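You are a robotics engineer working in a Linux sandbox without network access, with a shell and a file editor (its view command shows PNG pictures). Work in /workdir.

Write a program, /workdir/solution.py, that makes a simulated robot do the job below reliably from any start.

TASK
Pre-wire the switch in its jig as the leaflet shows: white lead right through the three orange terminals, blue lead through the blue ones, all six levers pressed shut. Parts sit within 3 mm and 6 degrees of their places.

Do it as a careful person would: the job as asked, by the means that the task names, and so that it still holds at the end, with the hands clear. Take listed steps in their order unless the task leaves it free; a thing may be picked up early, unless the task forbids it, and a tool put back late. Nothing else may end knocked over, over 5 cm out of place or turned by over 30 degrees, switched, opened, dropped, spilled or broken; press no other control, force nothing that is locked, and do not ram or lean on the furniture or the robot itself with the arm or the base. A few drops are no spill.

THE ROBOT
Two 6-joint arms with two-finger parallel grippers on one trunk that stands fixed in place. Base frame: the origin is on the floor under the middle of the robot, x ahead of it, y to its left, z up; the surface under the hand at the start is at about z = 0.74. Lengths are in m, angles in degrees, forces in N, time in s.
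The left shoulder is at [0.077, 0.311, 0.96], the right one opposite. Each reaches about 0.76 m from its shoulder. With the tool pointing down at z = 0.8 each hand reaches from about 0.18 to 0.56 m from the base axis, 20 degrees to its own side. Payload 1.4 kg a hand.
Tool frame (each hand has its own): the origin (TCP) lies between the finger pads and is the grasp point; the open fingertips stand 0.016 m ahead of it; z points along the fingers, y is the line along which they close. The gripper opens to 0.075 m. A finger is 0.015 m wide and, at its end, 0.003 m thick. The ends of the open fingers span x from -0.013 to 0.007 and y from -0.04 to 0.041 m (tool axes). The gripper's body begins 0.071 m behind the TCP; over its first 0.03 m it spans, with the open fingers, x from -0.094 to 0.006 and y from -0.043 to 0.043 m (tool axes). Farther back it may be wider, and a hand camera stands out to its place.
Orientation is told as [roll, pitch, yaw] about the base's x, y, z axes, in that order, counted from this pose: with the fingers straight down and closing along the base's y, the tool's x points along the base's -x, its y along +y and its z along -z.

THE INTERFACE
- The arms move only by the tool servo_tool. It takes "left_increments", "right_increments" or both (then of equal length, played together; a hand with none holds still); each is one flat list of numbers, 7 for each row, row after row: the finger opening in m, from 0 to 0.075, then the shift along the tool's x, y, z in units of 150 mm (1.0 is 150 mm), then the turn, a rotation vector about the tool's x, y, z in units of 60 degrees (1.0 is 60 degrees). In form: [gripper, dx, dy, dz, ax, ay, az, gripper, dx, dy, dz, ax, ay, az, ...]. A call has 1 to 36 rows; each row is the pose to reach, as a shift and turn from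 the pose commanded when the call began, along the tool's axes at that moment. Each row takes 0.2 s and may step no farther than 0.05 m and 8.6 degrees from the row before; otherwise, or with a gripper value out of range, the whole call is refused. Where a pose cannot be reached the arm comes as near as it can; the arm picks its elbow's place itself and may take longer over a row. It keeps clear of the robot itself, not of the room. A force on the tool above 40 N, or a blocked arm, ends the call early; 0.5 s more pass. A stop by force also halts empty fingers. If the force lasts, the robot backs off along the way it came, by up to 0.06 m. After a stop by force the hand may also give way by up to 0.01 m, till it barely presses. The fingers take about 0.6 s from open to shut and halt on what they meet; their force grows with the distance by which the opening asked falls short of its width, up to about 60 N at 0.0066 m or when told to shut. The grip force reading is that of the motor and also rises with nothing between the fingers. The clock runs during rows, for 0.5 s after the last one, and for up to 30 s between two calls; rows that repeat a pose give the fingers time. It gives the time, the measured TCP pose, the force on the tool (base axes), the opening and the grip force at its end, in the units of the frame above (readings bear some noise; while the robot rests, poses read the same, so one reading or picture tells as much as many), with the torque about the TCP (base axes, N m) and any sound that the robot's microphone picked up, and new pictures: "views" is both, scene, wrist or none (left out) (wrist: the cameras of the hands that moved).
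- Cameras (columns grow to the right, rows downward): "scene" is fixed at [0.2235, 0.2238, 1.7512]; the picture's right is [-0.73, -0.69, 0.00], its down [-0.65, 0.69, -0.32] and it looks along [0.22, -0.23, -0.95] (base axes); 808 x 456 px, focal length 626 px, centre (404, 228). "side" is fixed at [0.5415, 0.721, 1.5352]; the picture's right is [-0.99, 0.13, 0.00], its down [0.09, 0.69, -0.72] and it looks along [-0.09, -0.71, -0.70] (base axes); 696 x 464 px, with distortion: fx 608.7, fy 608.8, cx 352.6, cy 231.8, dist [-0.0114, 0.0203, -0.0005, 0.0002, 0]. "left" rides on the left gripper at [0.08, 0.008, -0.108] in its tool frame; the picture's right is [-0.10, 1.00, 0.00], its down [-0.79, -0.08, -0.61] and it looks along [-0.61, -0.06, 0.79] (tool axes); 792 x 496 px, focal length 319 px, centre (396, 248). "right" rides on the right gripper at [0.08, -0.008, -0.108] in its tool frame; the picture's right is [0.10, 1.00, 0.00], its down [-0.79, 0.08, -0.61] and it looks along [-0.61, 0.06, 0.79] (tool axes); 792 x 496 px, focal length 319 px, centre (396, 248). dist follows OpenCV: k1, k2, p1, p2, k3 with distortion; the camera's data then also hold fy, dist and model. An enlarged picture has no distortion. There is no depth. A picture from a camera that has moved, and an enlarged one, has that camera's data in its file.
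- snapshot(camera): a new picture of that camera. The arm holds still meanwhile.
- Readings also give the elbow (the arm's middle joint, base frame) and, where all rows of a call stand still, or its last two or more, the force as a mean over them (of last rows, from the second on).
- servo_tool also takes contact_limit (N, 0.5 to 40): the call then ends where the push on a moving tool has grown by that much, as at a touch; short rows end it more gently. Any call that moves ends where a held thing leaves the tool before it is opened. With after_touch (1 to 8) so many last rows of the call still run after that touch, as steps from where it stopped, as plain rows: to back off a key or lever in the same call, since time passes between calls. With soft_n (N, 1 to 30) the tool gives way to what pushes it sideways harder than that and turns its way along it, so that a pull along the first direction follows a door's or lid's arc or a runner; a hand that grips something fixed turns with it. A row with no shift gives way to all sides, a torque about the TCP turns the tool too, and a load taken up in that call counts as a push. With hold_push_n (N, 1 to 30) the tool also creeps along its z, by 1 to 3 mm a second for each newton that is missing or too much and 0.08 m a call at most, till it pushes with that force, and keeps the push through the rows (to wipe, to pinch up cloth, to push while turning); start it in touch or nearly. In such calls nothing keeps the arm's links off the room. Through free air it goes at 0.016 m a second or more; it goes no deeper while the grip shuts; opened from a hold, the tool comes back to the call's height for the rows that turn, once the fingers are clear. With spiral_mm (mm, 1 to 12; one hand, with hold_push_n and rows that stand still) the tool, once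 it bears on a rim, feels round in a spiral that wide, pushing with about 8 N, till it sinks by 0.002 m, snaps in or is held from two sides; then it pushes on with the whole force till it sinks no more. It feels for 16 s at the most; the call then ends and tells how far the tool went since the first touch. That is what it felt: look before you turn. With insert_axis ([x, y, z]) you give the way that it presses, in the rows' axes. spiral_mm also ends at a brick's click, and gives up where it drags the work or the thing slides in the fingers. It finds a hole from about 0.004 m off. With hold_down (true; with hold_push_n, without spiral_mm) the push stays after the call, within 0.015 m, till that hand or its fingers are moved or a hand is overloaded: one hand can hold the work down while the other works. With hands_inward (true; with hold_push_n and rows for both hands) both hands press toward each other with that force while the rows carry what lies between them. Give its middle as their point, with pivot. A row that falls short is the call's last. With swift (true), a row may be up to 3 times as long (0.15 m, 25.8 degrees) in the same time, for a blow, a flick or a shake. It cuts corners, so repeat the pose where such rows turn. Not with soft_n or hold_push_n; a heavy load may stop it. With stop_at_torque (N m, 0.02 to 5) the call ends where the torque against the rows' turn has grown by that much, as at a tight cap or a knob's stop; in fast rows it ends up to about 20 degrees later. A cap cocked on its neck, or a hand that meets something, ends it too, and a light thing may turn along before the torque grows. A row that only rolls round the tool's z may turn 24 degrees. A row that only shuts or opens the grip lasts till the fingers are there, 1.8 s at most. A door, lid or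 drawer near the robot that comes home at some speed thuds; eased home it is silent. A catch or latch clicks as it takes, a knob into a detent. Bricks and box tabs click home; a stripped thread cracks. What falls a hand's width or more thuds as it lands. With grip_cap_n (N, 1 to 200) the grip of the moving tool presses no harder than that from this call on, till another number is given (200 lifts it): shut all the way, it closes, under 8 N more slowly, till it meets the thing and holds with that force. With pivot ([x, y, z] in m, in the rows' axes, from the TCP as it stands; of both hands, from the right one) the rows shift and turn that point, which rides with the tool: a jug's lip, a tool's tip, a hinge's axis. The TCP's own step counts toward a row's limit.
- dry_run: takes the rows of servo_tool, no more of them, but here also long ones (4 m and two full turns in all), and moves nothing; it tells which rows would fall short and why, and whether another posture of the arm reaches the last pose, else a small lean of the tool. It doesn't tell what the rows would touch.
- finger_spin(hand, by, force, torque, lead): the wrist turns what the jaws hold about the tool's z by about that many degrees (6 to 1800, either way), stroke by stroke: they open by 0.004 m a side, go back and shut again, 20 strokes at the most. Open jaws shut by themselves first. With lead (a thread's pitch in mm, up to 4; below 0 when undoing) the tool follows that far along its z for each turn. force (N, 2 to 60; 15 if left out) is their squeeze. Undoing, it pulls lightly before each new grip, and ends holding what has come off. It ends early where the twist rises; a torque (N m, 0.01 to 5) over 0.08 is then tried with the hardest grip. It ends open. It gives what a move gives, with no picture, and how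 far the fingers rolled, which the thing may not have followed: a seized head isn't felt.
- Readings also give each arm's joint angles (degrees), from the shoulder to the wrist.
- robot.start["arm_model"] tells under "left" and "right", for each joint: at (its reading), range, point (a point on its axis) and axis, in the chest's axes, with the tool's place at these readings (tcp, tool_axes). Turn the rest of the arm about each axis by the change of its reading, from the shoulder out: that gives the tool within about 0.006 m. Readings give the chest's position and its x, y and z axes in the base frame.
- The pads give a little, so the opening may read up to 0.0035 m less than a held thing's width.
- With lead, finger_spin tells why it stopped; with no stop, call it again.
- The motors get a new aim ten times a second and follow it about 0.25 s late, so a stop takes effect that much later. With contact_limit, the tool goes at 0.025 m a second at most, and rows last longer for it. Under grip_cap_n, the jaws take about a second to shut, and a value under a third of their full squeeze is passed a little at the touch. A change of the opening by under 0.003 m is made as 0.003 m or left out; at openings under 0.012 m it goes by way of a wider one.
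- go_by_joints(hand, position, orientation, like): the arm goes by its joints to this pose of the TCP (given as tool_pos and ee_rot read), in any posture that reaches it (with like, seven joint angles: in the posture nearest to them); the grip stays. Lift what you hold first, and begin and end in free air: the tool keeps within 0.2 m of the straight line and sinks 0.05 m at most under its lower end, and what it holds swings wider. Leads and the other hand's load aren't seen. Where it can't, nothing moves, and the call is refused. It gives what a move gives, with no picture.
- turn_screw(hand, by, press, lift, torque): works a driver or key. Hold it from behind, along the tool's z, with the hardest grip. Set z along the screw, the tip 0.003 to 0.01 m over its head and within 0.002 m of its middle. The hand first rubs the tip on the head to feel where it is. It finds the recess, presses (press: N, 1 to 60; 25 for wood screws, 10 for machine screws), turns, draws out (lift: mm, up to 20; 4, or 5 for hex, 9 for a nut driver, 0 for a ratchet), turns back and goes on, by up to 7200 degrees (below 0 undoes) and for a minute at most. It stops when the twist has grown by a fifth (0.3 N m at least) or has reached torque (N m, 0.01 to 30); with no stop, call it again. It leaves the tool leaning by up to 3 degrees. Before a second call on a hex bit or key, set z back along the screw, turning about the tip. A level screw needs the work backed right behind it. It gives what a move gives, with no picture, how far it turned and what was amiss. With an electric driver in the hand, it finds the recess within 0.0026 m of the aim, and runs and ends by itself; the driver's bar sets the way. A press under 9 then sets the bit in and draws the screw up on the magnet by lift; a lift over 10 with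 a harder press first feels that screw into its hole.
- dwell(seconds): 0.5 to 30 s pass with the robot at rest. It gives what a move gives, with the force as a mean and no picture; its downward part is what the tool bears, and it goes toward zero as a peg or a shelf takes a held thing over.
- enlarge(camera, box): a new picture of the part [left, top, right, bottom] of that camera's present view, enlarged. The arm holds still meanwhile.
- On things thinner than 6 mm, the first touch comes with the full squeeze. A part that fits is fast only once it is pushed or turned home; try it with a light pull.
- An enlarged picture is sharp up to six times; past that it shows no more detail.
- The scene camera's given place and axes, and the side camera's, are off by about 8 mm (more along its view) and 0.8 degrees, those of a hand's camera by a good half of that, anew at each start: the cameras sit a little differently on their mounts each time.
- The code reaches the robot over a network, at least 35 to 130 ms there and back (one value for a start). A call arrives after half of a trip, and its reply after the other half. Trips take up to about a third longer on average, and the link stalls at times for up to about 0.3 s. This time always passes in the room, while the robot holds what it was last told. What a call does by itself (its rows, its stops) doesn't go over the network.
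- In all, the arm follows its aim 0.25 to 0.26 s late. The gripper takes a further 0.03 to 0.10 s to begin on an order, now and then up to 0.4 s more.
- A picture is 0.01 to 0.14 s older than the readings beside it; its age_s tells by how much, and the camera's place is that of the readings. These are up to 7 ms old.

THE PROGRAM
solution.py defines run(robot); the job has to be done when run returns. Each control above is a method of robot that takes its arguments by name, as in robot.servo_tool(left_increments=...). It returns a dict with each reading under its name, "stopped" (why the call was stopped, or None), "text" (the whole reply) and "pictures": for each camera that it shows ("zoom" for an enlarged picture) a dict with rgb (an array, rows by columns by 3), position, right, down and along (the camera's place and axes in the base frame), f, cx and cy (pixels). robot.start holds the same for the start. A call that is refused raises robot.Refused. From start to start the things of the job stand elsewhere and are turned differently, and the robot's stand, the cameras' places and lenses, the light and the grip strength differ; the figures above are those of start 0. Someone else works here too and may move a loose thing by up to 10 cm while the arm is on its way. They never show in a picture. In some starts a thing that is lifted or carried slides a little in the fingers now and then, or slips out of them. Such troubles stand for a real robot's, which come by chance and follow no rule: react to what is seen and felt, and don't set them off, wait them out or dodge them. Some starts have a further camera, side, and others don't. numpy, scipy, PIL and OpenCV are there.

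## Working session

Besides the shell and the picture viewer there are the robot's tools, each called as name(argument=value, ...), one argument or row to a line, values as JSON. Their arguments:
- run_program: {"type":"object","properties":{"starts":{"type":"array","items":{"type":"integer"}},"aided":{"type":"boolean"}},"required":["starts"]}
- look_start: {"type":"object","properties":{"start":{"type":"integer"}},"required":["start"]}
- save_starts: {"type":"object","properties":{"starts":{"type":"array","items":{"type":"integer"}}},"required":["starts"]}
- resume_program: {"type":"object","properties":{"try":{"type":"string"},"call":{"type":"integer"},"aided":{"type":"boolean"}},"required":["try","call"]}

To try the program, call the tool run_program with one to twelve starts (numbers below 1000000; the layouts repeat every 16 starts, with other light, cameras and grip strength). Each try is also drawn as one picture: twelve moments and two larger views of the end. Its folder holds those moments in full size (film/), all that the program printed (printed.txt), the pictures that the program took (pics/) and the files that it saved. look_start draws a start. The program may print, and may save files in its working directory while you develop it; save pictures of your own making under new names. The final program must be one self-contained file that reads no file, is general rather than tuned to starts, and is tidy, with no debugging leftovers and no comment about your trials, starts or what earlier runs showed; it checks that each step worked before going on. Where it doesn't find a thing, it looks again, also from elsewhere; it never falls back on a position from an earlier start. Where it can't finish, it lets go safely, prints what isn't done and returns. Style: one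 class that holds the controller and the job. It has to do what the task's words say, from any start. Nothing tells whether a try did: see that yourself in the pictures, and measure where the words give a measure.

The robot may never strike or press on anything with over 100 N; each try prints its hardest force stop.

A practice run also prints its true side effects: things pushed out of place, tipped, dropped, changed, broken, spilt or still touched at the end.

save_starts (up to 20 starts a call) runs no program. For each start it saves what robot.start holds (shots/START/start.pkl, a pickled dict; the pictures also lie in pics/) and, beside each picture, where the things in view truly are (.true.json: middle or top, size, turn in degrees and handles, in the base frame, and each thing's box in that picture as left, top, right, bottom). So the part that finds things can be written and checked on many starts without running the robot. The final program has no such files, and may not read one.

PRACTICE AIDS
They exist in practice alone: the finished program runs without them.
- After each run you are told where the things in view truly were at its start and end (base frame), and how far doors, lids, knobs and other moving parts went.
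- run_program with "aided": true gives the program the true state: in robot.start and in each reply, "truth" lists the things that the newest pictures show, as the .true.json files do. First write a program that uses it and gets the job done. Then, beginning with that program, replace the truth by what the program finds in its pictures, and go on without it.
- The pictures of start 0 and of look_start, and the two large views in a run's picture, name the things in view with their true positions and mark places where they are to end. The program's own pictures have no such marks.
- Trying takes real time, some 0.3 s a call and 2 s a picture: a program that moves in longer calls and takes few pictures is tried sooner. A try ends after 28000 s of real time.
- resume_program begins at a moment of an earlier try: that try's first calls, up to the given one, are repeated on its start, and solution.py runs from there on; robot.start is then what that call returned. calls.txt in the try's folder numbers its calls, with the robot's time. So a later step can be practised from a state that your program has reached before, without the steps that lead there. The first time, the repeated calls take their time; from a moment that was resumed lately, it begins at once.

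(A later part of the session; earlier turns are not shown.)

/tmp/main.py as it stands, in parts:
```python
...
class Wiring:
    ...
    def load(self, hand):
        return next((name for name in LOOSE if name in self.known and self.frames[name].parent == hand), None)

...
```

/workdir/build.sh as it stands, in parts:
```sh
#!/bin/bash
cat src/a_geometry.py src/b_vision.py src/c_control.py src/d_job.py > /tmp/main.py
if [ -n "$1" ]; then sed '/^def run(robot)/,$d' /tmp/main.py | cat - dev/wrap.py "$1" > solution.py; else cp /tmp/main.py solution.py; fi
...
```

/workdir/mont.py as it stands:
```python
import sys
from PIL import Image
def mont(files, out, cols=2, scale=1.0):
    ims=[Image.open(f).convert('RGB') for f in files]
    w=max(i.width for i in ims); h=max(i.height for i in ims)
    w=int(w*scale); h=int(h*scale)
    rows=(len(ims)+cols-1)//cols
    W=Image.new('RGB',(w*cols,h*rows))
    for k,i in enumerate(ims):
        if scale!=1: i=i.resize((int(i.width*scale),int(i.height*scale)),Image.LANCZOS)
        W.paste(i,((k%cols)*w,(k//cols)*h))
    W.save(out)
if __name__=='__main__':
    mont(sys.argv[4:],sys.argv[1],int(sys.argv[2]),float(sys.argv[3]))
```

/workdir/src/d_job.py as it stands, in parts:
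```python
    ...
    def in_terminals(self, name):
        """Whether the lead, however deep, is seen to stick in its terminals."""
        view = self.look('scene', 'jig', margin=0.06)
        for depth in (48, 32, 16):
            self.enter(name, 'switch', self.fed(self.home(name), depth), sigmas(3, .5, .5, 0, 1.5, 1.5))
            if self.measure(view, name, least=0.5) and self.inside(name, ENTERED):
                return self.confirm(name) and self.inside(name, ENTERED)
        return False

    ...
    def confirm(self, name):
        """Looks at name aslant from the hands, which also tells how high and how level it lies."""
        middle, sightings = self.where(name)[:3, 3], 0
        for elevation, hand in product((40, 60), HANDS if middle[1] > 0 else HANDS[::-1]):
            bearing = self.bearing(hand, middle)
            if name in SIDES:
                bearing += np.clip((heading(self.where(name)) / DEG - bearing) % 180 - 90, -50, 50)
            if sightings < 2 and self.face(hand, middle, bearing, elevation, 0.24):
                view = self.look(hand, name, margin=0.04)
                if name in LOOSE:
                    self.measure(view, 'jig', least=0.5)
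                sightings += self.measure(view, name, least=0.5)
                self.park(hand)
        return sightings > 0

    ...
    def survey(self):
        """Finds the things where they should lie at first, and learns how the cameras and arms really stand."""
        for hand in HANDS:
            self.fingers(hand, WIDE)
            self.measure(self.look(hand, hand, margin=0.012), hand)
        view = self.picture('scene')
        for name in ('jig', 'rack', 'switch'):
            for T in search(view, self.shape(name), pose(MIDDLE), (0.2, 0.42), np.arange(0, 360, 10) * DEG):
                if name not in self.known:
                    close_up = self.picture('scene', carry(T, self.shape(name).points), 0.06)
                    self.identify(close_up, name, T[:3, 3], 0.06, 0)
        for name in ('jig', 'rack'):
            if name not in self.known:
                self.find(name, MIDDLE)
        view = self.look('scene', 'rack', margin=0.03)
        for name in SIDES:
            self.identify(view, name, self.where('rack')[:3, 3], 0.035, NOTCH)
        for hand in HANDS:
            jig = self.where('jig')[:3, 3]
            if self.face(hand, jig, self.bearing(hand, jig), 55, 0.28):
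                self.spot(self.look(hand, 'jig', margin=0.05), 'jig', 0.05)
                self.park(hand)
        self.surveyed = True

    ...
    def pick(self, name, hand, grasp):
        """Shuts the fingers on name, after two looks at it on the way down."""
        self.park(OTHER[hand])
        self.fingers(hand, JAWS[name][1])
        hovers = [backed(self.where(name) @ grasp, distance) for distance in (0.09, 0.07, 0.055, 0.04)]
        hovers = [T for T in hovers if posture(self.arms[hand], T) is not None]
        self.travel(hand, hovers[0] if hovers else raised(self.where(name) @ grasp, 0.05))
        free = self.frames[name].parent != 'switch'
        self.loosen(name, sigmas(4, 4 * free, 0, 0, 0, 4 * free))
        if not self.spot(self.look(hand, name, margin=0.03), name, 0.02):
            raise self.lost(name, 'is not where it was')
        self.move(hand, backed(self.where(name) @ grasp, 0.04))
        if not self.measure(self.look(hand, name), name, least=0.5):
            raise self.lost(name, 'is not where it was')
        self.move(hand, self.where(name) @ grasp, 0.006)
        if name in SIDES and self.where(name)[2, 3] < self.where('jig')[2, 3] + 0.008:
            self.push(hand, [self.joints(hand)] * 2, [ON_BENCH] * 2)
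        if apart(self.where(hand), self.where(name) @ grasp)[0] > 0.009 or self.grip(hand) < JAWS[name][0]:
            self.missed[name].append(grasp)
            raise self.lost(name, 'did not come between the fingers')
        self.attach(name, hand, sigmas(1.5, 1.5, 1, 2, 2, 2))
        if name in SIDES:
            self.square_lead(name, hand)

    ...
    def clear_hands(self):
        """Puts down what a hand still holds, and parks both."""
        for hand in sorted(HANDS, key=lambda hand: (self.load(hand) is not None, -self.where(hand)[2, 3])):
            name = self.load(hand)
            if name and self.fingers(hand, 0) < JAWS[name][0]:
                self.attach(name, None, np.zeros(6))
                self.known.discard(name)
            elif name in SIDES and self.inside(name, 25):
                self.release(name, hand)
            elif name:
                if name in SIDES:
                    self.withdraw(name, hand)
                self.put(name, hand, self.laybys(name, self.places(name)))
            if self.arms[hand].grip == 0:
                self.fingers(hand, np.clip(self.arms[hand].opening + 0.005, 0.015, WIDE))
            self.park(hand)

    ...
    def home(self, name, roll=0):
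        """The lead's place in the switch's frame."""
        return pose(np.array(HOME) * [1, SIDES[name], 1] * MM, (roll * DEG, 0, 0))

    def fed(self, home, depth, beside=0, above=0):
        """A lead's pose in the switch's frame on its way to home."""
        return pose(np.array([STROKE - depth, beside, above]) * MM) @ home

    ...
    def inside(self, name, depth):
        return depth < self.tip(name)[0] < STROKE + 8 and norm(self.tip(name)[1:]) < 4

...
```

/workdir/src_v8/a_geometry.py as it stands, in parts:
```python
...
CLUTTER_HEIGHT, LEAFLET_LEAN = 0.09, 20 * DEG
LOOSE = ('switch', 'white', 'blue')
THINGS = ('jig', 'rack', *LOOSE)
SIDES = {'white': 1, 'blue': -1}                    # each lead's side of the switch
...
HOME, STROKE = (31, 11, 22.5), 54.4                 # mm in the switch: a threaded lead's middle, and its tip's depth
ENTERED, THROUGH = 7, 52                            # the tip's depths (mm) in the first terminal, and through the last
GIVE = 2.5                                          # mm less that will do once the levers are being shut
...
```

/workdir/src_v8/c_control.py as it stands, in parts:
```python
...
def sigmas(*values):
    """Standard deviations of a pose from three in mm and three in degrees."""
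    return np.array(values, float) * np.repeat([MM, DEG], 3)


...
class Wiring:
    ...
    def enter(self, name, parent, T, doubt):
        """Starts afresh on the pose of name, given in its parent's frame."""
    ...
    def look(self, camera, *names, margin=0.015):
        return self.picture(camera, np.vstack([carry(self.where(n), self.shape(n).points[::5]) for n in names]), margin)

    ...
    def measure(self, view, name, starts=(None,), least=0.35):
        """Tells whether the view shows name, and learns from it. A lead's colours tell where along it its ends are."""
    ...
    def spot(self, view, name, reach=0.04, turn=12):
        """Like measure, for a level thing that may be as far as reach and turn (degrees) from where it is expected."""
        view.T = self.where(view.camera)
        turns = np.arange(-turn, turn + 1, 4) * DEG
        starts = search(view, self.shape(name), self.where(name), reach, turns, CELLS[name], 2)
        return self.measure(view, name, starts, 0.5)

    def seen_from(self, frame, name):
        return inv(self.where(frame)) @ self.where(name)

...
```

```bash
cd /workdir && grep -nE "STAGED|TELL" runs/055_start344/dbg.txt | head -12 | cut -c1-260; for s in 331 333; do echo == $s; grep -nE -B8 "did not come" runs/055_start$s/dbg.txt | cut -c1-230; done
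```

```text
1:   0.0 STAGED {'switch': np.str_('end'), 'white': np.str_('in'), 'blue': np.str_('in')}
26:  60.1 STAGED drop switch [523.62 101.91 798.11]
36:  93.4 TELL switch [525.62  95.86 775.37] yaw -89.5 truth ([0.525, 0.093, 0.775], -90.0, 7)
90: 177.8 STAGED drop white [536.28  30.02 781.52]
103: 216.5 TELL white [535.54  30.09 775.35] yaw -89.8 truth ([0.537, 0.028, 0.773], -90.0, 25) in switch: est [73.    9.66 16.8 ] true [73. 11. 15.]
123: 258.8 TELL white [535.06  30.25 775.15] yaw -90.2 truth ([0.537, 0.028, 0.773], -90.0, 25) in switch: est [72.87  9.61 16.79] true [73. 11. 15.]
141: 300.8 TELL white [534.66  30.   775.27] yaw -90.1 truth ([0.537, 0.028, 0.773], -90.0, 25) in switch: est [72.91  9.6  17.06] true [73. 11. 15.]
159: 342.9 TELL white [534.41  31.14 775.46] yaw -90.2 truth ([0.537, 0.028, 0.773], -90.0, 25) in switch: est [71.42  9.67 17.38] true [73. 11. 15.]
177: 385.2 TELL white [534.08  30.84 775.48] yaw -90.3 truth ([0.537, 0.028, 0.773], -90.0, 25) in switch: est [71.29  9.69 17.51] true [73. 11. 15.]
195: 427.6 TELL white [533.77  28.8  775.31] yaw -90.3 truth ([0.537, 0.028, 0.773], -90.0, 25) in switch: est [72.84  9.66 17.45] true [73. 11. 15.]
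213: 469.3 TELL white [533.38  28.33 775.37] yaw -90.4 truth ([0.537, 0.028, 0.773], -90.0, 25) in switch: est [72.87  9.63 17.61] true [73. 11. 15.]
231: 511.3 TELL white [533.21  29.92 775.57] yaw -90.5 truth ([0.537, 0.028, 0.773], -90.0, 25) in switch: est [70.87  9.72 17.88] true [73. 11. 15.]
== 331
61- 147.0 v34 left camera jig OK share 0.92 n 229 inn [ 1.25 -1.12  1.71 -0.41 -0.47 -0.07] sig [4.24 3.64 3.97 0.56 0.63 0.53] chi 1.6
62- 147.0 v34 left camera white OK share 0.92 n 209 inn [-0.44 -0.28 -0.07 -0.02  0.17 -0.03] sig [1.88 7.56 6.43 0.3  0.58 0.51] chi 0.8
63- 153.5 TELL white [ 498.65 -106.72  758.29] yaw -89.6 truth ([0.486, -0.106, 0.758], -90.0, 20) in switch: est [107.11  11.11  -0.37] true [107.  11.   0.]
64- 153.5 v35 scene camera blue OK share 0.87 n 217 inn [-1.   -0.99  3.36 -0.01  0.03  0.05] sig [11.14 11.12 37.8   0.21  0.71  0.26] chi 0.3
65- 153.5 STEP thread ('white',)
66- 153.5 ROUTE white right final 0.7 took 0.0
67- 160.0 v37 right camera white OK share 0.90 n 221 inn [-0.31 -0.51 -0.38 -0.01  0.16  0.52] sig [6.82 5.13 9.03 0.64 0.69 4.06] chi 0.3
68- 162.5 v38 right camera white OK share 0.85 n 198 inn [-2.44 -0.29 -3.46  0.03  0.16  0.05] sig [4.71 0.98 7.07 0.56 0.64 0.23] chi 0.7
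69: 165.3 MISHAP the white did not come between the fingers
== 333
198- 390.5 v93 right camera blue OK share 0.92 n 220 inn [-1.14 -2.02  4.31 -0.   -3.32 -1.17] sig [ 3.47  9.82 19.11  0.25  6.91  2.49] chi 0.7
199- 400.8 v94 left camera jig OK share 0.86 n 158 inn [ 2.11  0.56  1.73  0.23 -0.35  0.1 ] sig [3.87 3.4  4.02 0.42 0.5  0.45] chi 0.9
200- 400.8 v94 left camera blue OK share 0.98 n 233 inn [-0.21 -1.01  0.8  -0.01  0.06  0.07] sig [4.75 8.53 5.66 0.25 0.56 0.47] chi 0.5
201- 407.4 TELL blue [ 516.29 -184.2   765.47] yaw -89.7 truth ([0.502, -0.185, 0.765], -90.0, 62) in switch: est [134.23 -22.61   7.  ] true [134. -23.   7.]
202- 407.4 STEP thread ('blue',)
203- 407.4 ROUTE blue right final 0.7 took 0.1
204- 413.4 v96 right camera blue OK share 0.96 n 237 inn [ 1.75 -0.66  1.19 -0.05 -0.11  0.25] sig [6.47 4.8  8.58 0.52 0.51 4.04] chi 0.4
205- 415.8 v97 right camera blue OK share 0.92 n 227 inn [ 4.46  0.51  6.71  0.12 -0.11 -0.25] sig [4.7  0.87 6.71 0.47 0.49 0.22] chi 1.6
206: 421.1 MISHAP the blue did not come between the fingers
```

```bash
cd /workdir && sed -n 186,200p runs/055_start335/dbg.txt | cut -c1-260; sed -n 258,274p runs/055_start335/dbg.txt | cut -c1-260; echo; sed -n 92,112p runs/055_start344/dbg.txt | cut -c1-260
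```

```text
 465.2 v94 right camera white FAIL share 0.09 n 19 inn [-0.08  0.09 -0.41  0.02 -0.31 -0.04] sig [1.04 1.3  1.93 0.25 1.68 0.53] chi 0.6
 469.9 v95 scene camera white OK share 0.92 n 187 inn [-8.81 -2.59 10.78  0.    2.61  0.22] sig [31.72 32.3  44.41  0.2  10.   10.01] chi 0.4
 469.9 IDENT white True [ 0.53 -0.08] [(0.95, 0.98), (0.82, 0.98), (0.51, 0.51), (0.0, 0.97), (0.18, 0.04), (0.02, 0.97), (0.34, 0.49), (0.0, 0.0)] -92
 475.2 v96 right camera jig OK share 0.82 n 204 inn [-0.35 -1.96  0.07 -0.21  0.04 -0.01] sig [2.96 3.17 3.46 0.46 0.4  0.42] chi 0.8
 475.2 v96 right camera white OK share 0.79 n 172 inn [-3.35 -7.99 16.35 -0.02  6.61  1.72] sig [ 5.06  8.92 19.53  0.26  6.76  1.81] chi 1.3
 486.1 v97 left camera jig OK share 0.84 n 203 inn [ 0.17 -0.88  0.51  0.   -0.1   0.14] sig [4.05 3.36 3.9  0.5  0.58 0.51] chi 0.6
 486.1 v97 left camera white OK share 0.92 n 196 inn [ 0.21 -4.58  2.71  0.02  0.33  0.07] sig [1.07 8.38 4.39 0.25 0.5  0.41] chi 1.2
 492.8 TELL white [536.17 -72.4  772.72] yaw -89.9 truth ([0.537, -0.074, 0.772], -90.0, 25) in switch: est [71.79 11.64 14.04] true [74. 11. 14.]
 492.8 v98 scene camera blue OK share 0.84 n 208 inn [-0.76 -0.39  2.23  0.    0.02  0.02] sig [13.27  6.76 39.34  0.2   0.68  0.18] chi 0.1
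 492.8 STEP thread ('white',)
 492.8 ROUTE white right final 5.9 took 0.1
 499.0 v100 right camera white OK share 0.91 n 193 inn [2.02 0.93 1.53 0.24 0.08 0.39] sig [5.15 2.95 3.26 0.56 0.52 0.56] chi 1.1
 501.3 v101 right camera white OK share 0.85 n 180 inn [ 0.57 -0.53  1.28  0.03 -0.01  0.09] sig [1.3  0.83 2.33 0.35 0.48 0.25] chi 0.9
 506.7 MISHAP the white did not come between the fingers
 506.7 STEP take_stock 
 664.9 v129 right camera white FAIL share 0.10 n 22 inn [-0.06  0.13 -0.55  0.02 -0.27 -0.03] sig [1.01 1.31 1.92 0.25 1.66 0.52] chi 0.7
 669.5 v130 scene camera white OK share 0.91 n 178 inn [-10.64  -3.64  14.5    0.     1.37  -0.24] sig [31.7  32.26 44.4   0.2  10.   10.01] chi 0.4
 669.5 IDENT white True [ 0.53 -0.08] [(0.99, 0.98), (0.82, 0.98), (0.51, 0.5), (0.0, 0.97), (0.18, 0.0), (0.02, 0.91), (0.34, 0.49), (0.0, 0.0)] -92
 675.0 v131 right camera jig OK share 0.81 n 207 inn [-1.02 -2.35  0.06 -0.19  0.07  0.07] sig [2.96 3.16 3.46 0.46 0.4  0.42] chi 1.0
 675.0 v131 right camera white OK share 0.80 n 174 inn [-2.65 -8.65 16.49 -0.02  7.75  2.02] sig [ 4.6   8.89 19.53  0.26  7.04  1.89] chi 1.4
 675.0 SLIDE white 2.5 
 675.0 v131 right camera white OK share 0.84 n 187 inn [ 0.63  2.51 -1.94 -0.01  0.21  0.23] sig [2.43 7.28 5.62 0.27 1.08 1.09] chi 0.5
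 686.0 v132 left camera jig OK share 0.86 n 205 inn [ 0.44 -0.63  0.38 -0.03 -0.12  0.02] sig [4.   3.33 3.86 0.49 0.57 0.5 ] chi 0.4
 686.0 v132 left camera white OK share 0.95 n 209 inn [0.01 0.7  0.06 0.01 0.41 0.37] sig [0.86 8.41 4.37 0.25 0.75 0.89] chi 1.1
 692.7 TELL white [536.1  -74.82 772.48] yaw -89.6 truth ([0.537, -0.074, 0.772], -90.0, 25) in switch: est [73.65 11.62 13.82] true [74. 11. 14.]
 692.7 v133 scene camera blue OK share 0.84 n 208 inn [-0.88 -0.45  2.57  0.    0.02  0.01] sig [13.3   6.76 39.32  0.2   0.66  0.17] chi 0.1
 692.7 STEP thread ('white',)
 692.7 ROUTE white right final 8.4 took 0.1
 699.0 v135 right camera white OK share 0.88 n 189 inn [ 1.2   1.09  1.67  0.21  0.04 -0.01] sig [5.06 2.87 3.17 0.55 0.66 0.83] chi 0.6
 701.4 v136 right camera white OK share 0.81 n 169 inn [ 0.11 -1.11  0.68  0.01 -0.07  0.18] sig [1.37 0.83 2.27 0.35 0.51 0.27] chi 1.5
 706.8 MISHAP the white did not come between the fingers
 706.8 STEP take_stock 

 183.2 STEP take_stock 
 194.6 v48 scene camera switch OK share 0.86 n 410 inn [-0.11  0.18 -0.67 -0.17  0.02 -0.04] sig [0.82 1.53 6.42 0.27 0.24 0.28] chi 1.0
 194.6 LEVERS ok scene camera [60, 60, 60, 60, 60, 60] [60.0, 60.0, 60.0, 60.0, 60.0, 60.0]
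 194.6 FIND white [0.53 0.03 0.79]
 194.6 v50 scene camera white OK share 0.57 n 68 inn [ 0.86 -0.48 -0.35  0.    0.53 -2.17] sig [3.16 1.63 6.24 0.21 1.51 1.51] chi 1.8
 194.6 SLIDE white 32.0 
 194.6 v50 scene camera white OK share 0.94 n 194 inn [-0.87 -0.02 -0.6   0.    0.28  0.29] sig [2.64 1.62 6.28 0.21 1.77 1.16] chi 0.8
 200.8 v51 left camera jig OK share 0.90 n 206 inn [-0.49 -0.23  1.24 -0.18 -0.16  0.09] sig [3.69 3.3  3.77 0.5  0.46 0.47] chi 0.9
 200.8 v51 left camera white OK share 0.52 n 115 inn [ 3.63  1.2  -6.34  0.05  6.17  1.14] sig [0.88 1.5  1.63 0.25 1.62 0.52] chi 6.8
 211.5 v52 right camera jig OK share 0.91 n 202 inn [ 0.63 -1.27  0.03 -0.52  0.15 -0.11] sig [4.14 4.05 4.45 0.58 0.58 0.52] chi 1.3
 211.5 v52 right camera white OK share 0.83 n 184 inn [-0.1   0.33 -1.77 -0.    0.87 -0.08] sig [0.57 1.52 1.51 0.27 0.68 0.68] chi 3.1
 216.5 TELL white [535.54  30.09 775.35] yaw -89.8 truth ([0.537, 0.028, 0.773], -90.0, 25) in switch: est [73.    9.66 16.8 ] true [73. 11. 15.]
 216.5 v53 scene camera blue OK share 0.99 n 246 inn [-0.01 -0.01  0.07  0.   -0.01  0.01] sig [12.51  6.69 39.21  0.2   0.7   0.19] chi 0.1
 216.5 STEP thread ('white',)
 216.5 ROUTE white right final 3.7 took 0.0
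 222.6 v55 right camera white OK share 0.93 n 197 inn [0.75 1.26 1.31 0.28 0.53 0.97] sig [5.3  3.08 3.63 0.55 0.75 0.8 ] chi 1.5
 225.0 v56 right camera white OK share 0.90 n 189 inn [ 0.13 -0.45  1.24  0.06 -0.04  0.09] sig [1.34 0.9  2.44 0.36 0.6  0.29] chi 0.8
 230.0 MISHAP the white did not come between the fingers
 230.0 STEP take_stock 
 236.7 v57 scene camera switch OK share 0.85 n 406 inn [ 0.08  0.28 -1.21 -0.07 -0.01 -0.02] sig [0.79 1.49 6.33 0.21 0.2  0.2 ] chi 0.5
 236.7 LEVERS ok scene camera [60, 60, 60, 60, 60, 60] [60.0, 60.0, 60.0, 60.0, 60.0, 60.0]
```

```bash
cd /workdir && grep -nE " (49[0-9]|50[0-9])\.[0-9]" runs/055_start335/calls.txt | cut -c1-220 | head -30; python3 mont.py /tmp/m1.png 2 0.8 runs/055_start335/v097.jpg runs/055_start335/v100.jpg runs/055_start335/v101.jpg runs/055_start335/v096.jpg; cat dev/bench.py
```

```text
237:237 492.8 s servo_tool
238:238 492.9 s enlarge
239:239 493.1 s snapshot
240:240 494.2 s servo_tool
241:241 499.0 s servo_tool
242:242 499.1 s enlarge
243:243 501.3 s servo_tool
244:244 501.4 s enlarge
245:245 504.1 s servo_tool
246:246 505.7 s servo_tool
247:247 506.7 s servo_tool
248:248 507.9 s servo_tool
class X(Dbg):
    def grip(self, hand):
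        a = self.fingers(hand, 0, 2); b = self.fingers(hand, 0)
        self.say('GRIP', hand, a, b, 'tip z %.1f' % ((carry(self.where(hand), TIP)[2] - self.where('jig')[2, 3]) * 1000), 'F', self.reading[hand + '_contact_force'])
        return b
    def trial(self):
        self.take_stock(); name = 'white'; rng = np.random.default_rng(int(abs(sum(self.robot.start['left_joint angles']) * 1000)))
        for k in range(9):
            self.take_stock()
            lay = self.laybys(name, self.places(name)); goals = [(0, T) for c, T in lay]; rng.shuffle(goals)
            roll, lean = ((0, 0), (15, 0), (-15, 0), (15, 20), (0, 20))[k % 5]; hold = rng.choice((33, 43, 18))
            self.grasps = lambda n, final: [(0, pose(turn=(roll * DEG, 0, 0)) @ fingertips((hold, 0, -4), yaw, lean)) for yaw in (0, 180)]
            plan = self.plan(name, self.where(name), goals, False); del self.grasps
            if plan.cost > 15: self.say('SKIP'); continue
            self.say('TRY', plan.hand, 'roll', roll, 'lean', lean, 'hold', hold)
            def go():
                self.pick(name, plan.hand, plan.grasp); self.lift(name, plan.hand); self.put(name, plan.hand, goals)
            self.attempt(go)
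def run(robot):
    w = X(robot)
    try: w.trial()
    finally: w.flush()
```

View /tmp/m1.png

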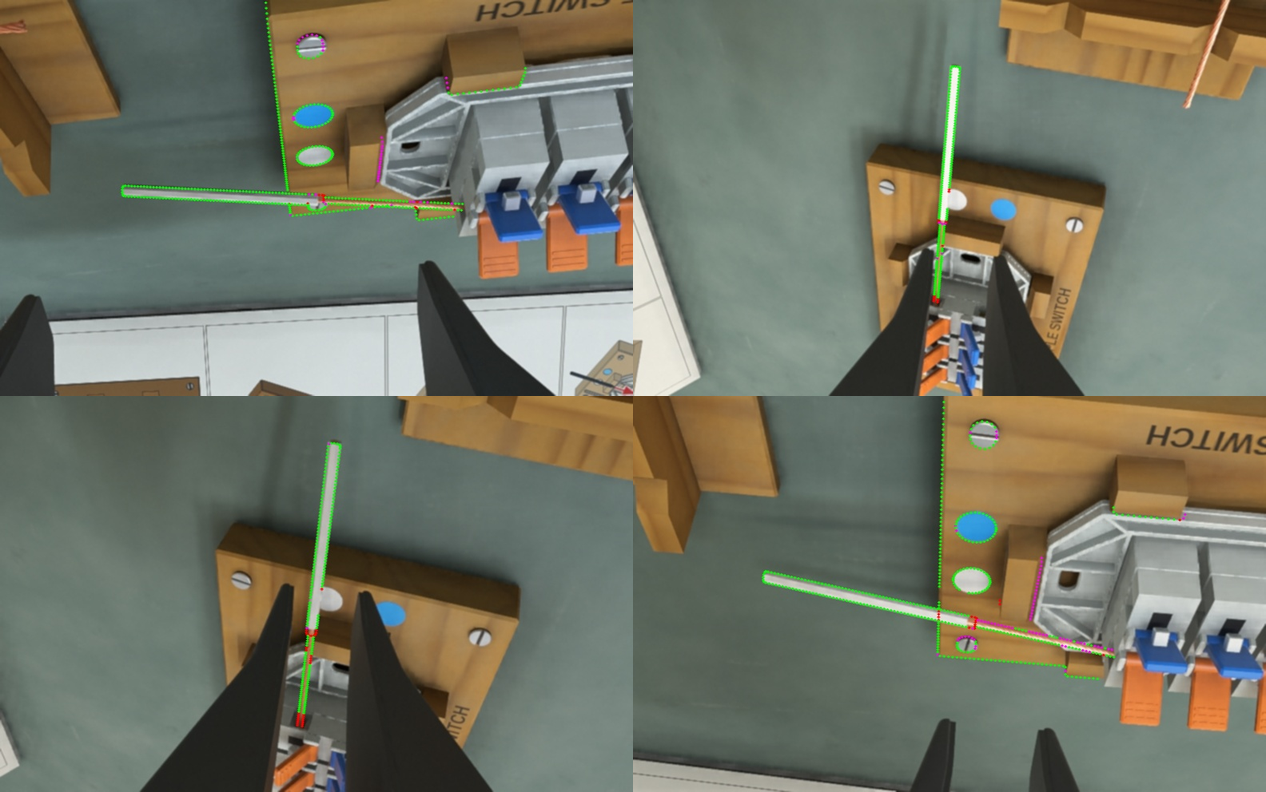

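```bash
cd /workdir && cat > dev/depth.py <<'EOF'
import sys, pickle, numpy as np
from numpy.linalg import inv
for d in sys.argv[1:]:
    try: L = pickle.load(open(d + '/views.pkl', 'rb'))
    except Exception as e: continue
    out = []; last = {}
    for e in L:
        for name in ('white', 'blue'):
            s = e['after']; p = s['parent'].get(name)
            if p in ('left', 'right'):
                if e['name'] == name and e['ok'] and not e['camera'].startswith(p):
                    T = inv(s['T'][p]) @ s['T'][name]
                    t = -(T[0, 3] - .002) / T[0, 0]; z = (T[:3, 3] + t * T[:3, 0])[2]
                    last.setdefault(name, []).append((round(16 - z * 1000, 1), round(t * 1000)))
            elif name in last:
                v = last.pop(name); out.append((name, v[min(1, len(v) - 1)]))
    print(d, [(n, float(a), b) for n, (a, b) in out])
EOF
python3 dev/depth.py runs/05[0-5]_*
```

```text
runs/051_start408 [('white', 4.7, 33), ('white', 2.8, 33)]
runs/052_start402 []
runs/053_start402 []
runs/053_start408 []
runs/053_start5 []
runs/054_start303 [('white', 2.4, 33), ('blue', 4.0, 33)]
runs/054_start308 [('white', 4.7, 33), ('blue', 2.6, 32)]
runs/054_start310 [('white', 3.9, 33), ('blue', 3.3, 32)]
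runs/054_start402 [('white', 3.5, 35), ('blue', 3.1, 34)]
runs/054_start408 [('white', 4.0, 33), ('blue', 2.1, 32)]
runs/054_start424 [('white', 3.7, 34), ('blue', 2.6, 32)]
runs/055_start331 [('white', 6.6, 29), ('blue', 4.4, 34), ('blue', 4.9, 33)]
runs/055_start332 [('white', 3.5, 34), ('white', 5.0, 33), ('blue', 4.7, 33), ('blue', 4.0, 34)]
runs/055_start333 [('white', 3.5, 33), ('white', 4.2, 33), ('blue', 5.0, 41)]
runs/055_start334 [('white', 5.3, 33), ('white', 3.2, 34), ('blue', 5.2, 33), ('blue', 5.3, 33)]
runs/055_start335 [('white', 3.1, 35)]
runs/055_start344 [('white', 3.3, 31)]
```

```bash
cd /workdir && python3 - <<'EOF'
import re
def sub(path, old, new, n=1):
    s = open(path).read(); assert s.count(old) == n, (path, old, s.count(old)); open(path, 'w').write(s.replace(old, new))
sub('src/a_geometry.py', "ENTERED, THROUGH = 7, 52                            # the tip's depths (mm) in the first terminal, and through the last",
    "ENTERED, BORNE, THROUGH = 7, 25, 52                 # the tip's depths (mm): in the first, second and last terminal")
sub('src/d_job.py', '''        """Whether the lead, however deep, is seen to stick in its terminals."""
        view = self.look('scene', 'jig', margin=0.06)
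        for depth in (48, 32, 16):
            self.enter(name, 'switch', self.fed(self.home(name), depth), sigmas(3, .5, .5, 0, 1.5, 1.5))
            if self.measure(view, name, least=0.5) and self.inside(name, ENTERED):
                return self.confirm(name) and self.inside(name, ENTERED)
''', '''        """Whether the lead is seen to stick so deep in its terminals that they hold it level."""
        view = self.look('scene', 'jig', margin=0.06)
        for depth in (48, 32):
            self.enter(name, 'switch', self.fed(self.home(name), depth), sigmas(3, .5, .5, 0, 1.5, 1.5))
            if self.measure(view, name, least=0.5) and self.inside(name, BORNE):
                return self.confirm(name) and self.inside(name, BORNE)
''')
sub('src/d_job.py', "self.inside(name, 25)", "self.inside(name, BORNE)")
sub('src/d_job.py', '''                view = self.look(hand, name, margin=0.04)
                if name in LOOSE:
                    self.measure(view, 'jig', least=0.5)
                sightings += self.measure(view, name, least=0.5)
''', '''                sightings += self.measure(self.sight(hand, name, 0.04), name, least=0.5)
''')
sub('src/d_job.py', '''        if not self.spot(self.look(hand, name, margin=0.03), name, 0.02):''', '''        if not self.spot(self.sight(hand, name, 0.03), name, 0.02):''')
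sub('src/d_job.py', '''        if not self.measure(self.look(hand, name), name, least=0.5):
            raise self.lost''', '''        if not self.measure(self.sight(hand, name, 0.015), name, least=0.5):
            raise self.lost''')
sub('src/c_control.py', '''    def seen_from(self, frame, name):''', '''    def sight(self, hand, name, margin):
        """A view of name. Where it shows the jig or the rack too, they tell how the hand really stands."""
        view = self.look(hand, name, margin=margin)
        for fixture in FIXTURES:
            if fixture in self.known and fixture != name:
                self.measure(view, fixture, least=0.5)
        return view

    def seen_from(self, frame, name):''')
sub('src/a_geometry.py', """LOOSE = ('switch', 'white', 'blue')
THINGS = ('jig', 'rack', *LOOSE)""", """FIXTURES, LOOSE = ('jig', 'rack'), ('switch', 'white', 'blue')
THINGS = FIXTURES + LOOSE""")
sub('src/d_job.py', "for name in ('jig', 'rack'):", "for name in FIXTURES:")
sub('src/d_job.py', "for name in ('jig', 'rack', 'switch'):", "for name in (*FIXTURES, 'switch'):")
EOF
./build.sh dev/stage.py && python3 -c "import solution"
```

```text
(no output)
```

run_program(
  starts=[335,344,331,333],
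  aided=true,
)

```text
start 335: the program ran to its end; ended at 669 s after 387 calls; force stops 0; side effects: none; picture: runs/056_start335/film.png
truly, at the start (base frame, m): lever-terminal switch middle [0.505, 0.174, 0.754], turned -124.0 degrees; white bridge lead middle [0.502, -0.19, 0.765], turned -90.0 degrees; blue bridge lead middle [0.458, -0.19, 0.765], turned -90.0 degrees; grey bell push module middle [0.47, 0.39, 0.757], turned -90.0 degrees; white socket module middle [0.47, 0.335, 0.757], turned -90.0 degrees; cream switch module middle [0.47, 0.28, 0.757], turned -90.0 degrees; red pigtail middle [0.561, 0.384, 0.788], turned -90.0 degrees; brown pigtail middle [0.562, 0.353, 0.788], turned -90.0 degrees; white pigtail middle [0.562, 0.318, 0.788], turned -90.0 degrees; blue pigtail middle [0.597, 0.384, 0.788], turned -90.0 degrees; green pigtail middle [0.597, 0.35, 0.788], turned -90.0 degrees; third blue terminal lever middle [0.508, 0.195, 0.776], turned to 60.0 degrees (shut 0.0, open 60.0); black pigtail middle [0.598, 0.318, 0.788], turned -90.0 degrees; second blue terminal lever middle [0.497, 0.179, 0.776], turned to 60.0 degrees (shut 0.0, open 60.0); first blue terminal lever middle [0.486, 0.163, 0.776], turned to 60.0 degrees (shut 0.0, open 60.0); yellow pigtail middle [0.598, 0.286, 0.788], turned -90.0 degrees
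truly, at the end (base frame, m): lever-terminal switch middle [0.525, 0.0, 0.772], turned -90.0 degrees; white bridge lead middle [0.537, -0.03, 0.781], turned -90.0 degrees; blue bridge lead middle [0.514, -0.03, 0.781], turned -91.0 degrees; grey bell push module middle [0.47, 0.39, 0.757], turned -90.0 degrees; white socket module middle [0.47, 0.335, 0.757], turned -90.0 degrees; cream switch module middle [0.47, 0.28, 0.757], turned -90.0 degrees; red pigtail middle [0.561, 0.384, 0.788], turned -90.0 degrees; brown pigtail middle [0.562, 0.353, 0.788], turned -90.0 degrees; white pigtail middle [0.562, 0.318, 0.788], turned -90.0 degrees; blue pigtail middle [0.597, 0.384, 0.788], turned -90.0 degrees; green pigtail middle [0.597, 0.35, 0.788], turned -90.0 degrees; white face plate middle [0.49, 0.705, 0.757], turned -90.0 degrees; first blue terminal lever middle [0.511, -0.019, 0.787], turned to 0.0 degrees (shut 0.0, open 60.0); black pigtail middle [0.598, 0.318, 0.788], turned -90.0 degrees; yellow pigtail middle [0.598, 0.286, 0.788], turned -90.0 degrees; second blue terminal lever middle [0.512, 0.001, 0.787], turned to 0.0 degrees (shut 0.0, open 60.0)
truly, parts that move: third blue terminal lever turns from 0 (shut) to 60 (open) degrees: 60 at the start, 0 to 60 on the way, 0 at the end; second blue terminal lever turns from 0 (shut) to 60 (open) degrees: 60 at the start, 0 to 60 on the way, 0 at the end; first blue terminal lever turns from 0 (shut) to 60 (open) degrees: 60 at the start, 0 to 60 on the way, 0 at the end; first orange terminal lever turns from 0 (shut) to 60 (open) degrees: 60 at the start, 0 to 60 on the way, -0 at the end; second orange terminal lever turns from 0 (shut) to 60 (open) degrees: 60 at the start, 0 to 60 on the way,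 -0 at the end; third orange terminal lever turns from 0 (shut) to 60 (open) degrees: 60 at the start, 0 to 60 on the way, -0 at the end
Mishap: staged
Mishap: staged
Mishap: staged

start 344: the program ran to its end; ended at 711 s after 454 calls; force stops 0; side effects: none; picture: runs/056_start344/film.png
truly, at the start (base frame, m): lever-terminal switch middle [0.496, 0.293, 0.754], turned 73.0 degrees; white bridge lead middle [0.502, -0.09, 0.765], turned -90.0 degrees; blue bridge lead middle [0.458, -0.09, 0.765], turned -90.0 degrees; grey bell push module middle [0.47, 0.49, 0.757], turned -90.0 degrees; white socket module middle [0.47, 0.435, 0.757], turned -90.0 degrees; cream switch module middle [0.47, 0.38, 0.757], turned -90.0 degrees; first orange terminal lever middle [0.493, 0.315, 0.776], turned to 60.0 degrees (shut 0.0, open 60.0); second orange terminal lever middle [0.487, 0.296, 0.776], turned to 60.0 degrees (shut 0.0, open 60.0); red pigtail middle [0.561, 0.484, 0.788], turned -90.0 degrees; brown pigtail middle [0.561, 0.453, 0.788], turned -90.0 degrees; third orange terminal lever middle [0.481, 0.277, 0.776], turned to 60.0 degrees (shut 0.0, open 60.0); first blue terminal lever middle [0.511, 0.309, 0.776], turned to 60.0 degrees (shut 0.0, open 60.0); white pigtail middle [0.562, 0.418, 0.788], turned -90.0 degrees; second blue terminal lever middle [0.505, 0.291, 0.776], turned to 60.0 degrees (shut 0.0, open 60.0); third blue terminal lever middle [0.499, 0.272, 0.776], turned to 60.0 degrees (shut 0.0, open 60.0); blue pigtail middle [0.597, 0.484, 0.788], turned -90.0 degrees
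truly, at the end (base frame, m): lever-terminal switch middle [0.526, 0.101, 0.772], turned -90.0 degrees; white bridge lead middle [0.536, 0.07, 0.781], turned -91.0 degrees; blue bridge lead middle [0.515, 0.07, 0.781], turned -89.0 degrees; white socket module middle [0.47, 0.435, 0.757], turned -90.0 degrees; grey bell push module middle [0.47, 0.49, 0.757], turned -90.0 degrees; cream switch module middle [0.47, 0.38, 0.757], turned -90.0 degrees; brown pigtail middle [0.561, 0.453, 0.788], turned -90.0 degrees; red pigtail middle [0.561, 0.484, 0.788], turned -90.0 degrees; white pigtail middle [0.562, 0.418, 0.788], turned -90.0 degrees; black pigtail middle [0.598, 0.418, 0.788], turned -90.0 degrees; yellow pigtail middle [0.598, 0.386, 0.788], turned -90.0 degrees
truly, parts that move: first orange terminal lever turns from 0 (shut) to 60 (open) degrees: 60 at the start, 0 to 60 on the way, -0 at the end; second orange terminal lever turns from 0 (shut) to 60 (open) degrees: 60 at the start, 0 to 60 on the way, -0 at the end; third orange terminal lever turns from 0 (shut) to 60 (open) degrees: 60 at the start, 0 to 60 on the way, -0 at the end; first blue terminal lever turns from 0 (shut) to 60 (open) degrees: 60 at the start, 0 to 60 on the way, 0 at the end; second blue terminal lever turns from 0 (shut) to 60 (open) degrees: 60 at the start, 0 to 60 on the way, 0 at the end; third blue terminal lever turns from 0 (shut) to 60 (open) degrees: 60 at the start, 0 to 60 on the way, 0 at the end
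Mishap: staged
Mishap: staged
Mishap: the white lead keeps catching
Mishap: staged

start 331: the program ran to its end; ended at 527 s after 298 calls; force stops 0; side effects: none; picture: runs/056_start331/film.png
truly, at the start (base frame, m): lever-terminal switch middle [0.395, 0.198, 0.754], turned 13.0 degrees; white bridge lead middle [0.452, -0.19, 0.765], turned -90.0 degrees; blue bridge lead middle [0.408, -0.19, 0.765], turned -90.0 degrees; grey bell push module middle [0.42, 0.39, 0.757], turned -90.0 degrees; white socket module middle [0.42, 0.335, 0.757], turned -90.0 degrees; cream switch module middle [0.42, 0.28, 0.757], turned -90.0 degrees; red pigtail middle [0.511, 0.384, 0.788], turned -90.0 degrees; brown pigtail middle [0.512, 0.352, 0.788], turned -90.0 degrees; third orange terminal lever middle [0.374, 0.203, 0.776], turned to 60.0 degrees (shut 0.0, open 60.0); white pigtail middle [0.512, 0.318, 0.788], turned -90.0 degrees; second orange terminal lever middle [0.393, 0.207, 0.776], turned to 60.0 degrees (shut 0.0, open 60.0); first orange terminal lever middle [0.412, 0.211, 0.776], turned to 60.0 degrees (shut 0.0, open 60.0); blue pigtail middle [0.547, 0.383, 0.788], turned -90.0 degrees; third blue terminal lever middle [0.378, 0.184, 0.776], turned to 60.0 degrees (shut 0.0, open 60.0); green pigtail middle [0.547, 0.35, 0.788], turned -90.0 degrees; second blue terminal lever middle [0.397, 0.188, 0.776], turned to 60.0 degrees (shut 0.0, open 60.0)
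truly, at the end (base frame, m): lever-terminal switch middle [0.475, 0.0, 0.772], turned -90.0 degrees; white bridge lead middle [0.487, -0.031, 0.781], turned -90.0 degrees; blue bridge lead middle [0.464, -0.031, 0.781], turned -91.0 degrees; grey bell push module middle [0.42, 0.39, 0.757], turned -90.0 degrees; white socket module middle [0.42, 0.335, 0.757], turned -90.0 degrees; cream switch module middle [0.42, 0.28, 0.757], turned -90.0 degrees; red pigtail middle [0.511, 0.384, 0.788], turned -90.0 degrees; brown pigtail middle [0.512, 0.352, 0.788], turned -90.0 degrees; white pigtail middle [0.512, 0.318, 0.788], turned -90.0 degrees; blue pigtail middle [0.547, 0.383, 0.788], turned -90.0 degrees; green pigtail middle [0.547, 0.35, 0.788], turned -90.0 degrees; black pigtail middle [0.548, 0.318, 0.788], turned -90.0 degrees; white face plate middle [0.44, 0.705, 0.757], turned -90.0 degrees; first blue terminal lever middle [0.462, -0.02, 0.787], turned to 0.0 degrees (shut 0.0, open 60.0); yellow pigtail middle [0.548, 0.286, 0.788], turned -90.0 degrees; second blue terminal lever middle [0.462, 0.0, 0.787], turned to 0.0 degrees (shut 0.0, open 60.0)
truly, parts that move: third orange terminal lever turns from 0 (shut) to 60 (open) degrees: 60 at the start, 0 to 60 on the way, -0 at the end; second orange terminal lever turns from 0 (shut) to 60 (open) degrees: 60 at the start, 0 to 60 on the way, -0 at the end; first orange terminal lever turns from 0 (shut) to 60 (open) degrees: 60 at the start, 0 to 60 on the way, -0 at the end; third blue terminal lever turns from 0 (shut) to 60 (open) degrees: 60 at the start, 0 to 60 on the way, 0 at the end; second blue terminal lever turns from 0 (shut) to 60 (open) degrees: 60 at the start, 0 to 60 on the way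, 0 at the end; first blue terminal lever turns from 0 (shut) to 60 (open) degrees: 60 at the start, 0 to 60 on the way, 0 at the end
Mishap: staged
Mishap: staged
Mishap: staged

start 333: the program ran to its end; ended at 590 s after 344 calls; force stops 0; side effects: none; picture: runs/056_start333/film.png
truly, at the start (base frame, m): lever-terminal switch middle [0.453, 0.077, 0.754], turned -141.0 degrees; white bridge lead middle [0.502, -0.24, 0.765], turned -90.0 degrees; blue bridge lead middle [0.458, -0.24, 0.765], turned -90.0 degrees; grey bell push module middle [0.47, 0.34, 0.757], turned -90.0 degrees; white socket module middle [0.47, 0.285, 0.757], turned -90.0 degrees; cream switch module middle [0.47, 0.23, 0.757], turned -90.0 degrees; red pigtail middle [0.561, 0.334, 0.788], turned -90.0 degrees; brown pigtail middle [0.562, 0.302, 0.788], turned -90.0 degrees; white pigtail middle [0.562, 0.268, 0.788], turned -90.0 degrees; blue pigtail middle [0.597, 0.333, 0.788], turned -90.0 degrees; green pigtail middle [0.597, 0.3, 0.788], turned -90.0 degrees; white face plate middle [0.49, 0.655, 0.757], turned -90.0 degrees; black pigtail middle [0.598, 0.268, 0.788], turned -90.0 degrees; yellow pigtail middle [0.598, 0.236, 0.788], turned -90.0 degrees; third blue terminal lever middle [0.462, 0.097, 0.776], turned to 60.0 degrees (shut 0.0, open 60.0); second blue terminal lever middle [0.447, 0.084, 0.776], turned to 60.0 degrees (shut 0.0, open 60.0)
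truly, at the end (base frame, m): lever-terminal switch middle [0.525, -0.05, 0.772], turned -89.0 degrees; white bridge lead middle [0.537, -0.081, 0.781], turned -88.0 degrees; blue bridge lead middle [0.514, -0.081, 0.781], turned -90.0 degrees; grey bell push module middle [0.47, 0.34, 0.757], turned -90.0 degrees; white socket module middle [0.47, 0.285, 0.757], turned -90.0 degrees; cream switch module middle [0.47, 0.23, 0.757], turned -90.0 degrees; first blue terminal lever middle [0.511, -0.07, 0.787], turned to 0.0 degrees (shut 0.0, open 60.0); white face plate middle [0.49, 0.655, 0.757], turned -90.0 degrees; red pigtail middle [0.561, 0.334, 0.788], turned -90.0 degrees; second blue terminal lever middle [0.511, -0.051, 0.787], turned to 0.0 degrees (shut 0.0, open 60.0); brown pigtail middle [0.562, 0.302, 0.788], turned -90.0 degrees; first orange terminal lever middle [0.539, -0.07, 0.787], turned to -0.0 degrees (shut 0.0, open 60.0); third blue terminal lever middle [0.511, -0.031, 0.787], turned to 0.0 degrees (shut 0.0, open 60.0); white pigtail middle [0.562, 0.268, 0.788], turned -90.0 degrees; second orange terminal lever middle [0.539, -0.05, 0.787], turned to -0.0 degrees (shut 0.0, open 60.0); blue pigtail middle [0.597, 0.333, 0.788], turned -90.0 degrees
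truly, parts that move: third blue terminal lever turns from 0 (shut) to 60 (open) degrees: 60 at the start, 0 to 60 on the way, 0 at the end; second blue terminal lever turns from 0 (shut) to 60 (open) degrees: 60 at the start, 0 to 60 on the way, 0 at the end; first orange terminal lever turns from 0 (shut) to 60 (open) degrees: 60 at the start, 0 to 60 on the way, -0 at the end; first blue terminal lever turns from 0 (shut) to 60 (open) degrees: 60 at the start, 0 to 60 on the way, 0 at the end; second orange terminal lever turns from 0 (shut) to 60 (open) degrees: 60 at the start, 0 to 60 on the way, -0 at the end; third orange terminal lever turns from 0 (shut) to 60 (open) degrees: 60 at the start, 0 to 60 on the way, -0 at the end
Mishap: staged
Mishap: staged
Mishap: staged
Mishap: the blue did not come between the fingers
```

```bash
cd /workdir && python3 dev/depth.py runs/056_*; grep -nE "STAGED|TELL|TIP|FEED|ROUTE|MISHAP|STEP" runs/056_start344/dbg.txt | cut -c1-200 | sed -n 8,60p
```

```text
runs/056_start331 [('white', 3.9, 33), ('blue', 4.3, 33), ('blue', 4.5, 34)]
runs/056_start333 [('white', 2.6, 34), ('white', 2.1, 33), ('blue', 2.6, 43)]
runs/056_start335 [('white', 3.4, 33), ('white', 6.5, 34), ('blue', 3.3, 33), ('blue', 4.0, 35)]
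runs/056_start344 [('white', 5.2, 35), ('white', 7.6, 34), ('white', 2.9, 30), ('blue', 1.1, 33), ('blue', 2.5, 42)]
42:  92.4 TELL switch [524.35 111.99 775.15] yaw -88.8 truth ([0.525, 0.11, 0.775], -89.0, 7)
45:  92.4 STEP seat_switch 
46:  92.4 ROUTE switch left final 0.9 took 0.1
60: 128.1 STEP take_stock 
65: 133.3 STEP thread ('white',)
66: 133.3 ROUTE white right final 3.3 took 0.2
77: 157.3 TIP [-31.68  -5.34  14.61] in switch: est [117.07   6.52  37.71] true [117.   7.  38.]
82: 161.6 TIP [-2.07 -1.58 -0.05] in switch: est [87.47  9.87 22.14] true [87. 10. 22.]
87: 166.2 TIP [-2.56  0.43  2.33] in switch: est [87.96 11.48 24.45] true [87. 12. 25.]
92: 170.7 TIP [-1.99 -1.42 -0.46] in switch: est [87.39  9.83 22.  ] true [87. 10. 22.]
97: 175.4 TIP [-2.07 -0.26 -0.02] in switch: est [87.47 11.05 22.48] true [87. 11. 23.]
102: 177.7 TIP [ 3.57 -0.52  0.17] in switch: est [81.81  9.7  23.69] true [82. 11. 23.]
103: 180.2 FEED False (0, 0.3) from [-2.07 -0.26 -0.02] to [-10.2   -0.16  -2.75]
108: 184.1 TIP [-1.   -0.19  2.27] in switch: est [86.4  11.16 24.65] true [86. 12. 25.]
113: 188.9 TIP [-2.98  1.2   1.42] in switch: est [88.38 12.1  23.86] true [88. 13. 24.]
118: 193.3 TIP [-3.06  0.17  1.65] in switch: est [88.46 11.2  24.  ] true [89. 12. 24.]
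123: 195.8 TIP [12.48 -0.42  0.85] in switch: est [72.92 10.83 22.94] true [73. 11. 23.]
124: 195.8 STAGED drop white [536.94  29.98 781.25]
125: 201.5 MISHAP staged
126: 201.5 STEP take_stock 
144: 236.1 TELL white [536.54  30.07 774.18] yaw -87.5 truth ([0.537, 0.028, 0.773], -90.0, 17) in switch: est [72.78 10.72 15.65] true [73. 11. 15.]
146: 236.1 STEP thread ('white',)
147: 236.1 ROUTE white right final 3.4 took 0.1
158: 254.6 TIP [11.53 -0.12  0.88] in switch: est [73.3  10.34 15.28] true [73. 11. 15.]
163: 258.8 TIP [29.98  0.8  -0.15] in switch: est [55.42 11.92 22.19] true [56. 12. 22.]
168: 261.4 TIP [43.66 -0.71  0.09] in switch: est [41.74 10.29 22.88] true [42. 11. 23.]
173: 264.3 TIP [51.83  0.94 -0.01] in switch: est [33.55 11.39 23.8 ] true [34. 11. 24.]
174: 266.7 FEED False (0, 0.3) from [11.53 -0.12  0.88] to [39.74  0.39 -1.76]
179: 268.3 TIP [44.71 -0.24 -0.62] in switch: est [40.69 10.83 22.48] true [41.  9. 24.]
184: 270.9 TIP [51.68  0.28 -0.51] in switch: est [33.71 10.46 22.7 ] true [34. 10. 24.]
185: 273.4 FEED False (0, 0.8) from [39.74  0.39 -1.76] to [40.01  1.22 -2.16]
190: 275.1 TIP [44.   -0.7  -0.53] in switch: est [41.4  10.03 22.8 ] true [42. 11. 24.]
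195: 277.7 TIP [51.91  1.32  1.43] in switch: est [33.48 11.14 24.18] true [34. 10. 24.]
196: 280.1 FEED False (0.7, 0.3) from [40.01  1.22 -2.16] to [42.1   1.92  0.52]
201: 282.3 TIP [52.19  0.99  1.71] in switch: est [33.2  10.91 24.7 ] true [33. 10. 25.]
202: 284.6 FEED False (-0.7, 0.3) from [42.1   1.92  0.52] to [41.9   1.74  0.37]
207: 285.9 TIP [46.05  1.51  1.15] in switch: est [39.34 12.48 24.28] true [40. 11. 26.]
212: 288.6 TIP [51.87  1.66  0.32] in switch: est [33.48 12.35 25.03] true [34. 10. 26.]
213: 291.0 FEED False (0, -0.3) from [41.9   1.74  0.37] to [40.38  1.53 -2.25]
218: 292.5 TIP [45.6  -0.15  2.44] in switch: est [39.79 10.72 25.35] true [40.  9. 25.]
223: 294.9 TIP [51.24  0.56  1.72] in switch: est [34.15 10.7  25.28] true [35. 10. 25.]
224: 297.4 FEED False (0, 1.3) from [40.38  1.53 -2.25] to [36.62  1.12 -0.59]
225: 297.4 MISHAP the white lead keeps catching
226: 297.4 STEP take_stock 
231: 312.1 STEP thread ('white',)
232: 312.1 ROUTE white right final 2.4 took 0.1
243: 330.8 TIP [39.06 -0.36  0.38] in switch: est [46.33 11.25 22.02] true [46. 12. 22.]
248: 332.9 TIP [43.31  0.24  0.61] in switch: est [42.09 11.07 22.79] true [41. 10. 23.]
253: 335.5 TIP [53.31  1.61  0.  ] in switch: est [32.09 11.76 22.79] true [32. 10. 24.]
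254: 335.5 FEED True (0, 0.3) from [39.06 -0.36  0.38] to [53.31  1.61  0.  ]
258: 340.6 STEP take_stock 
263: 350.3 STEP shut_levers ('white',)
299: 435.3 STEP take_stock 
```

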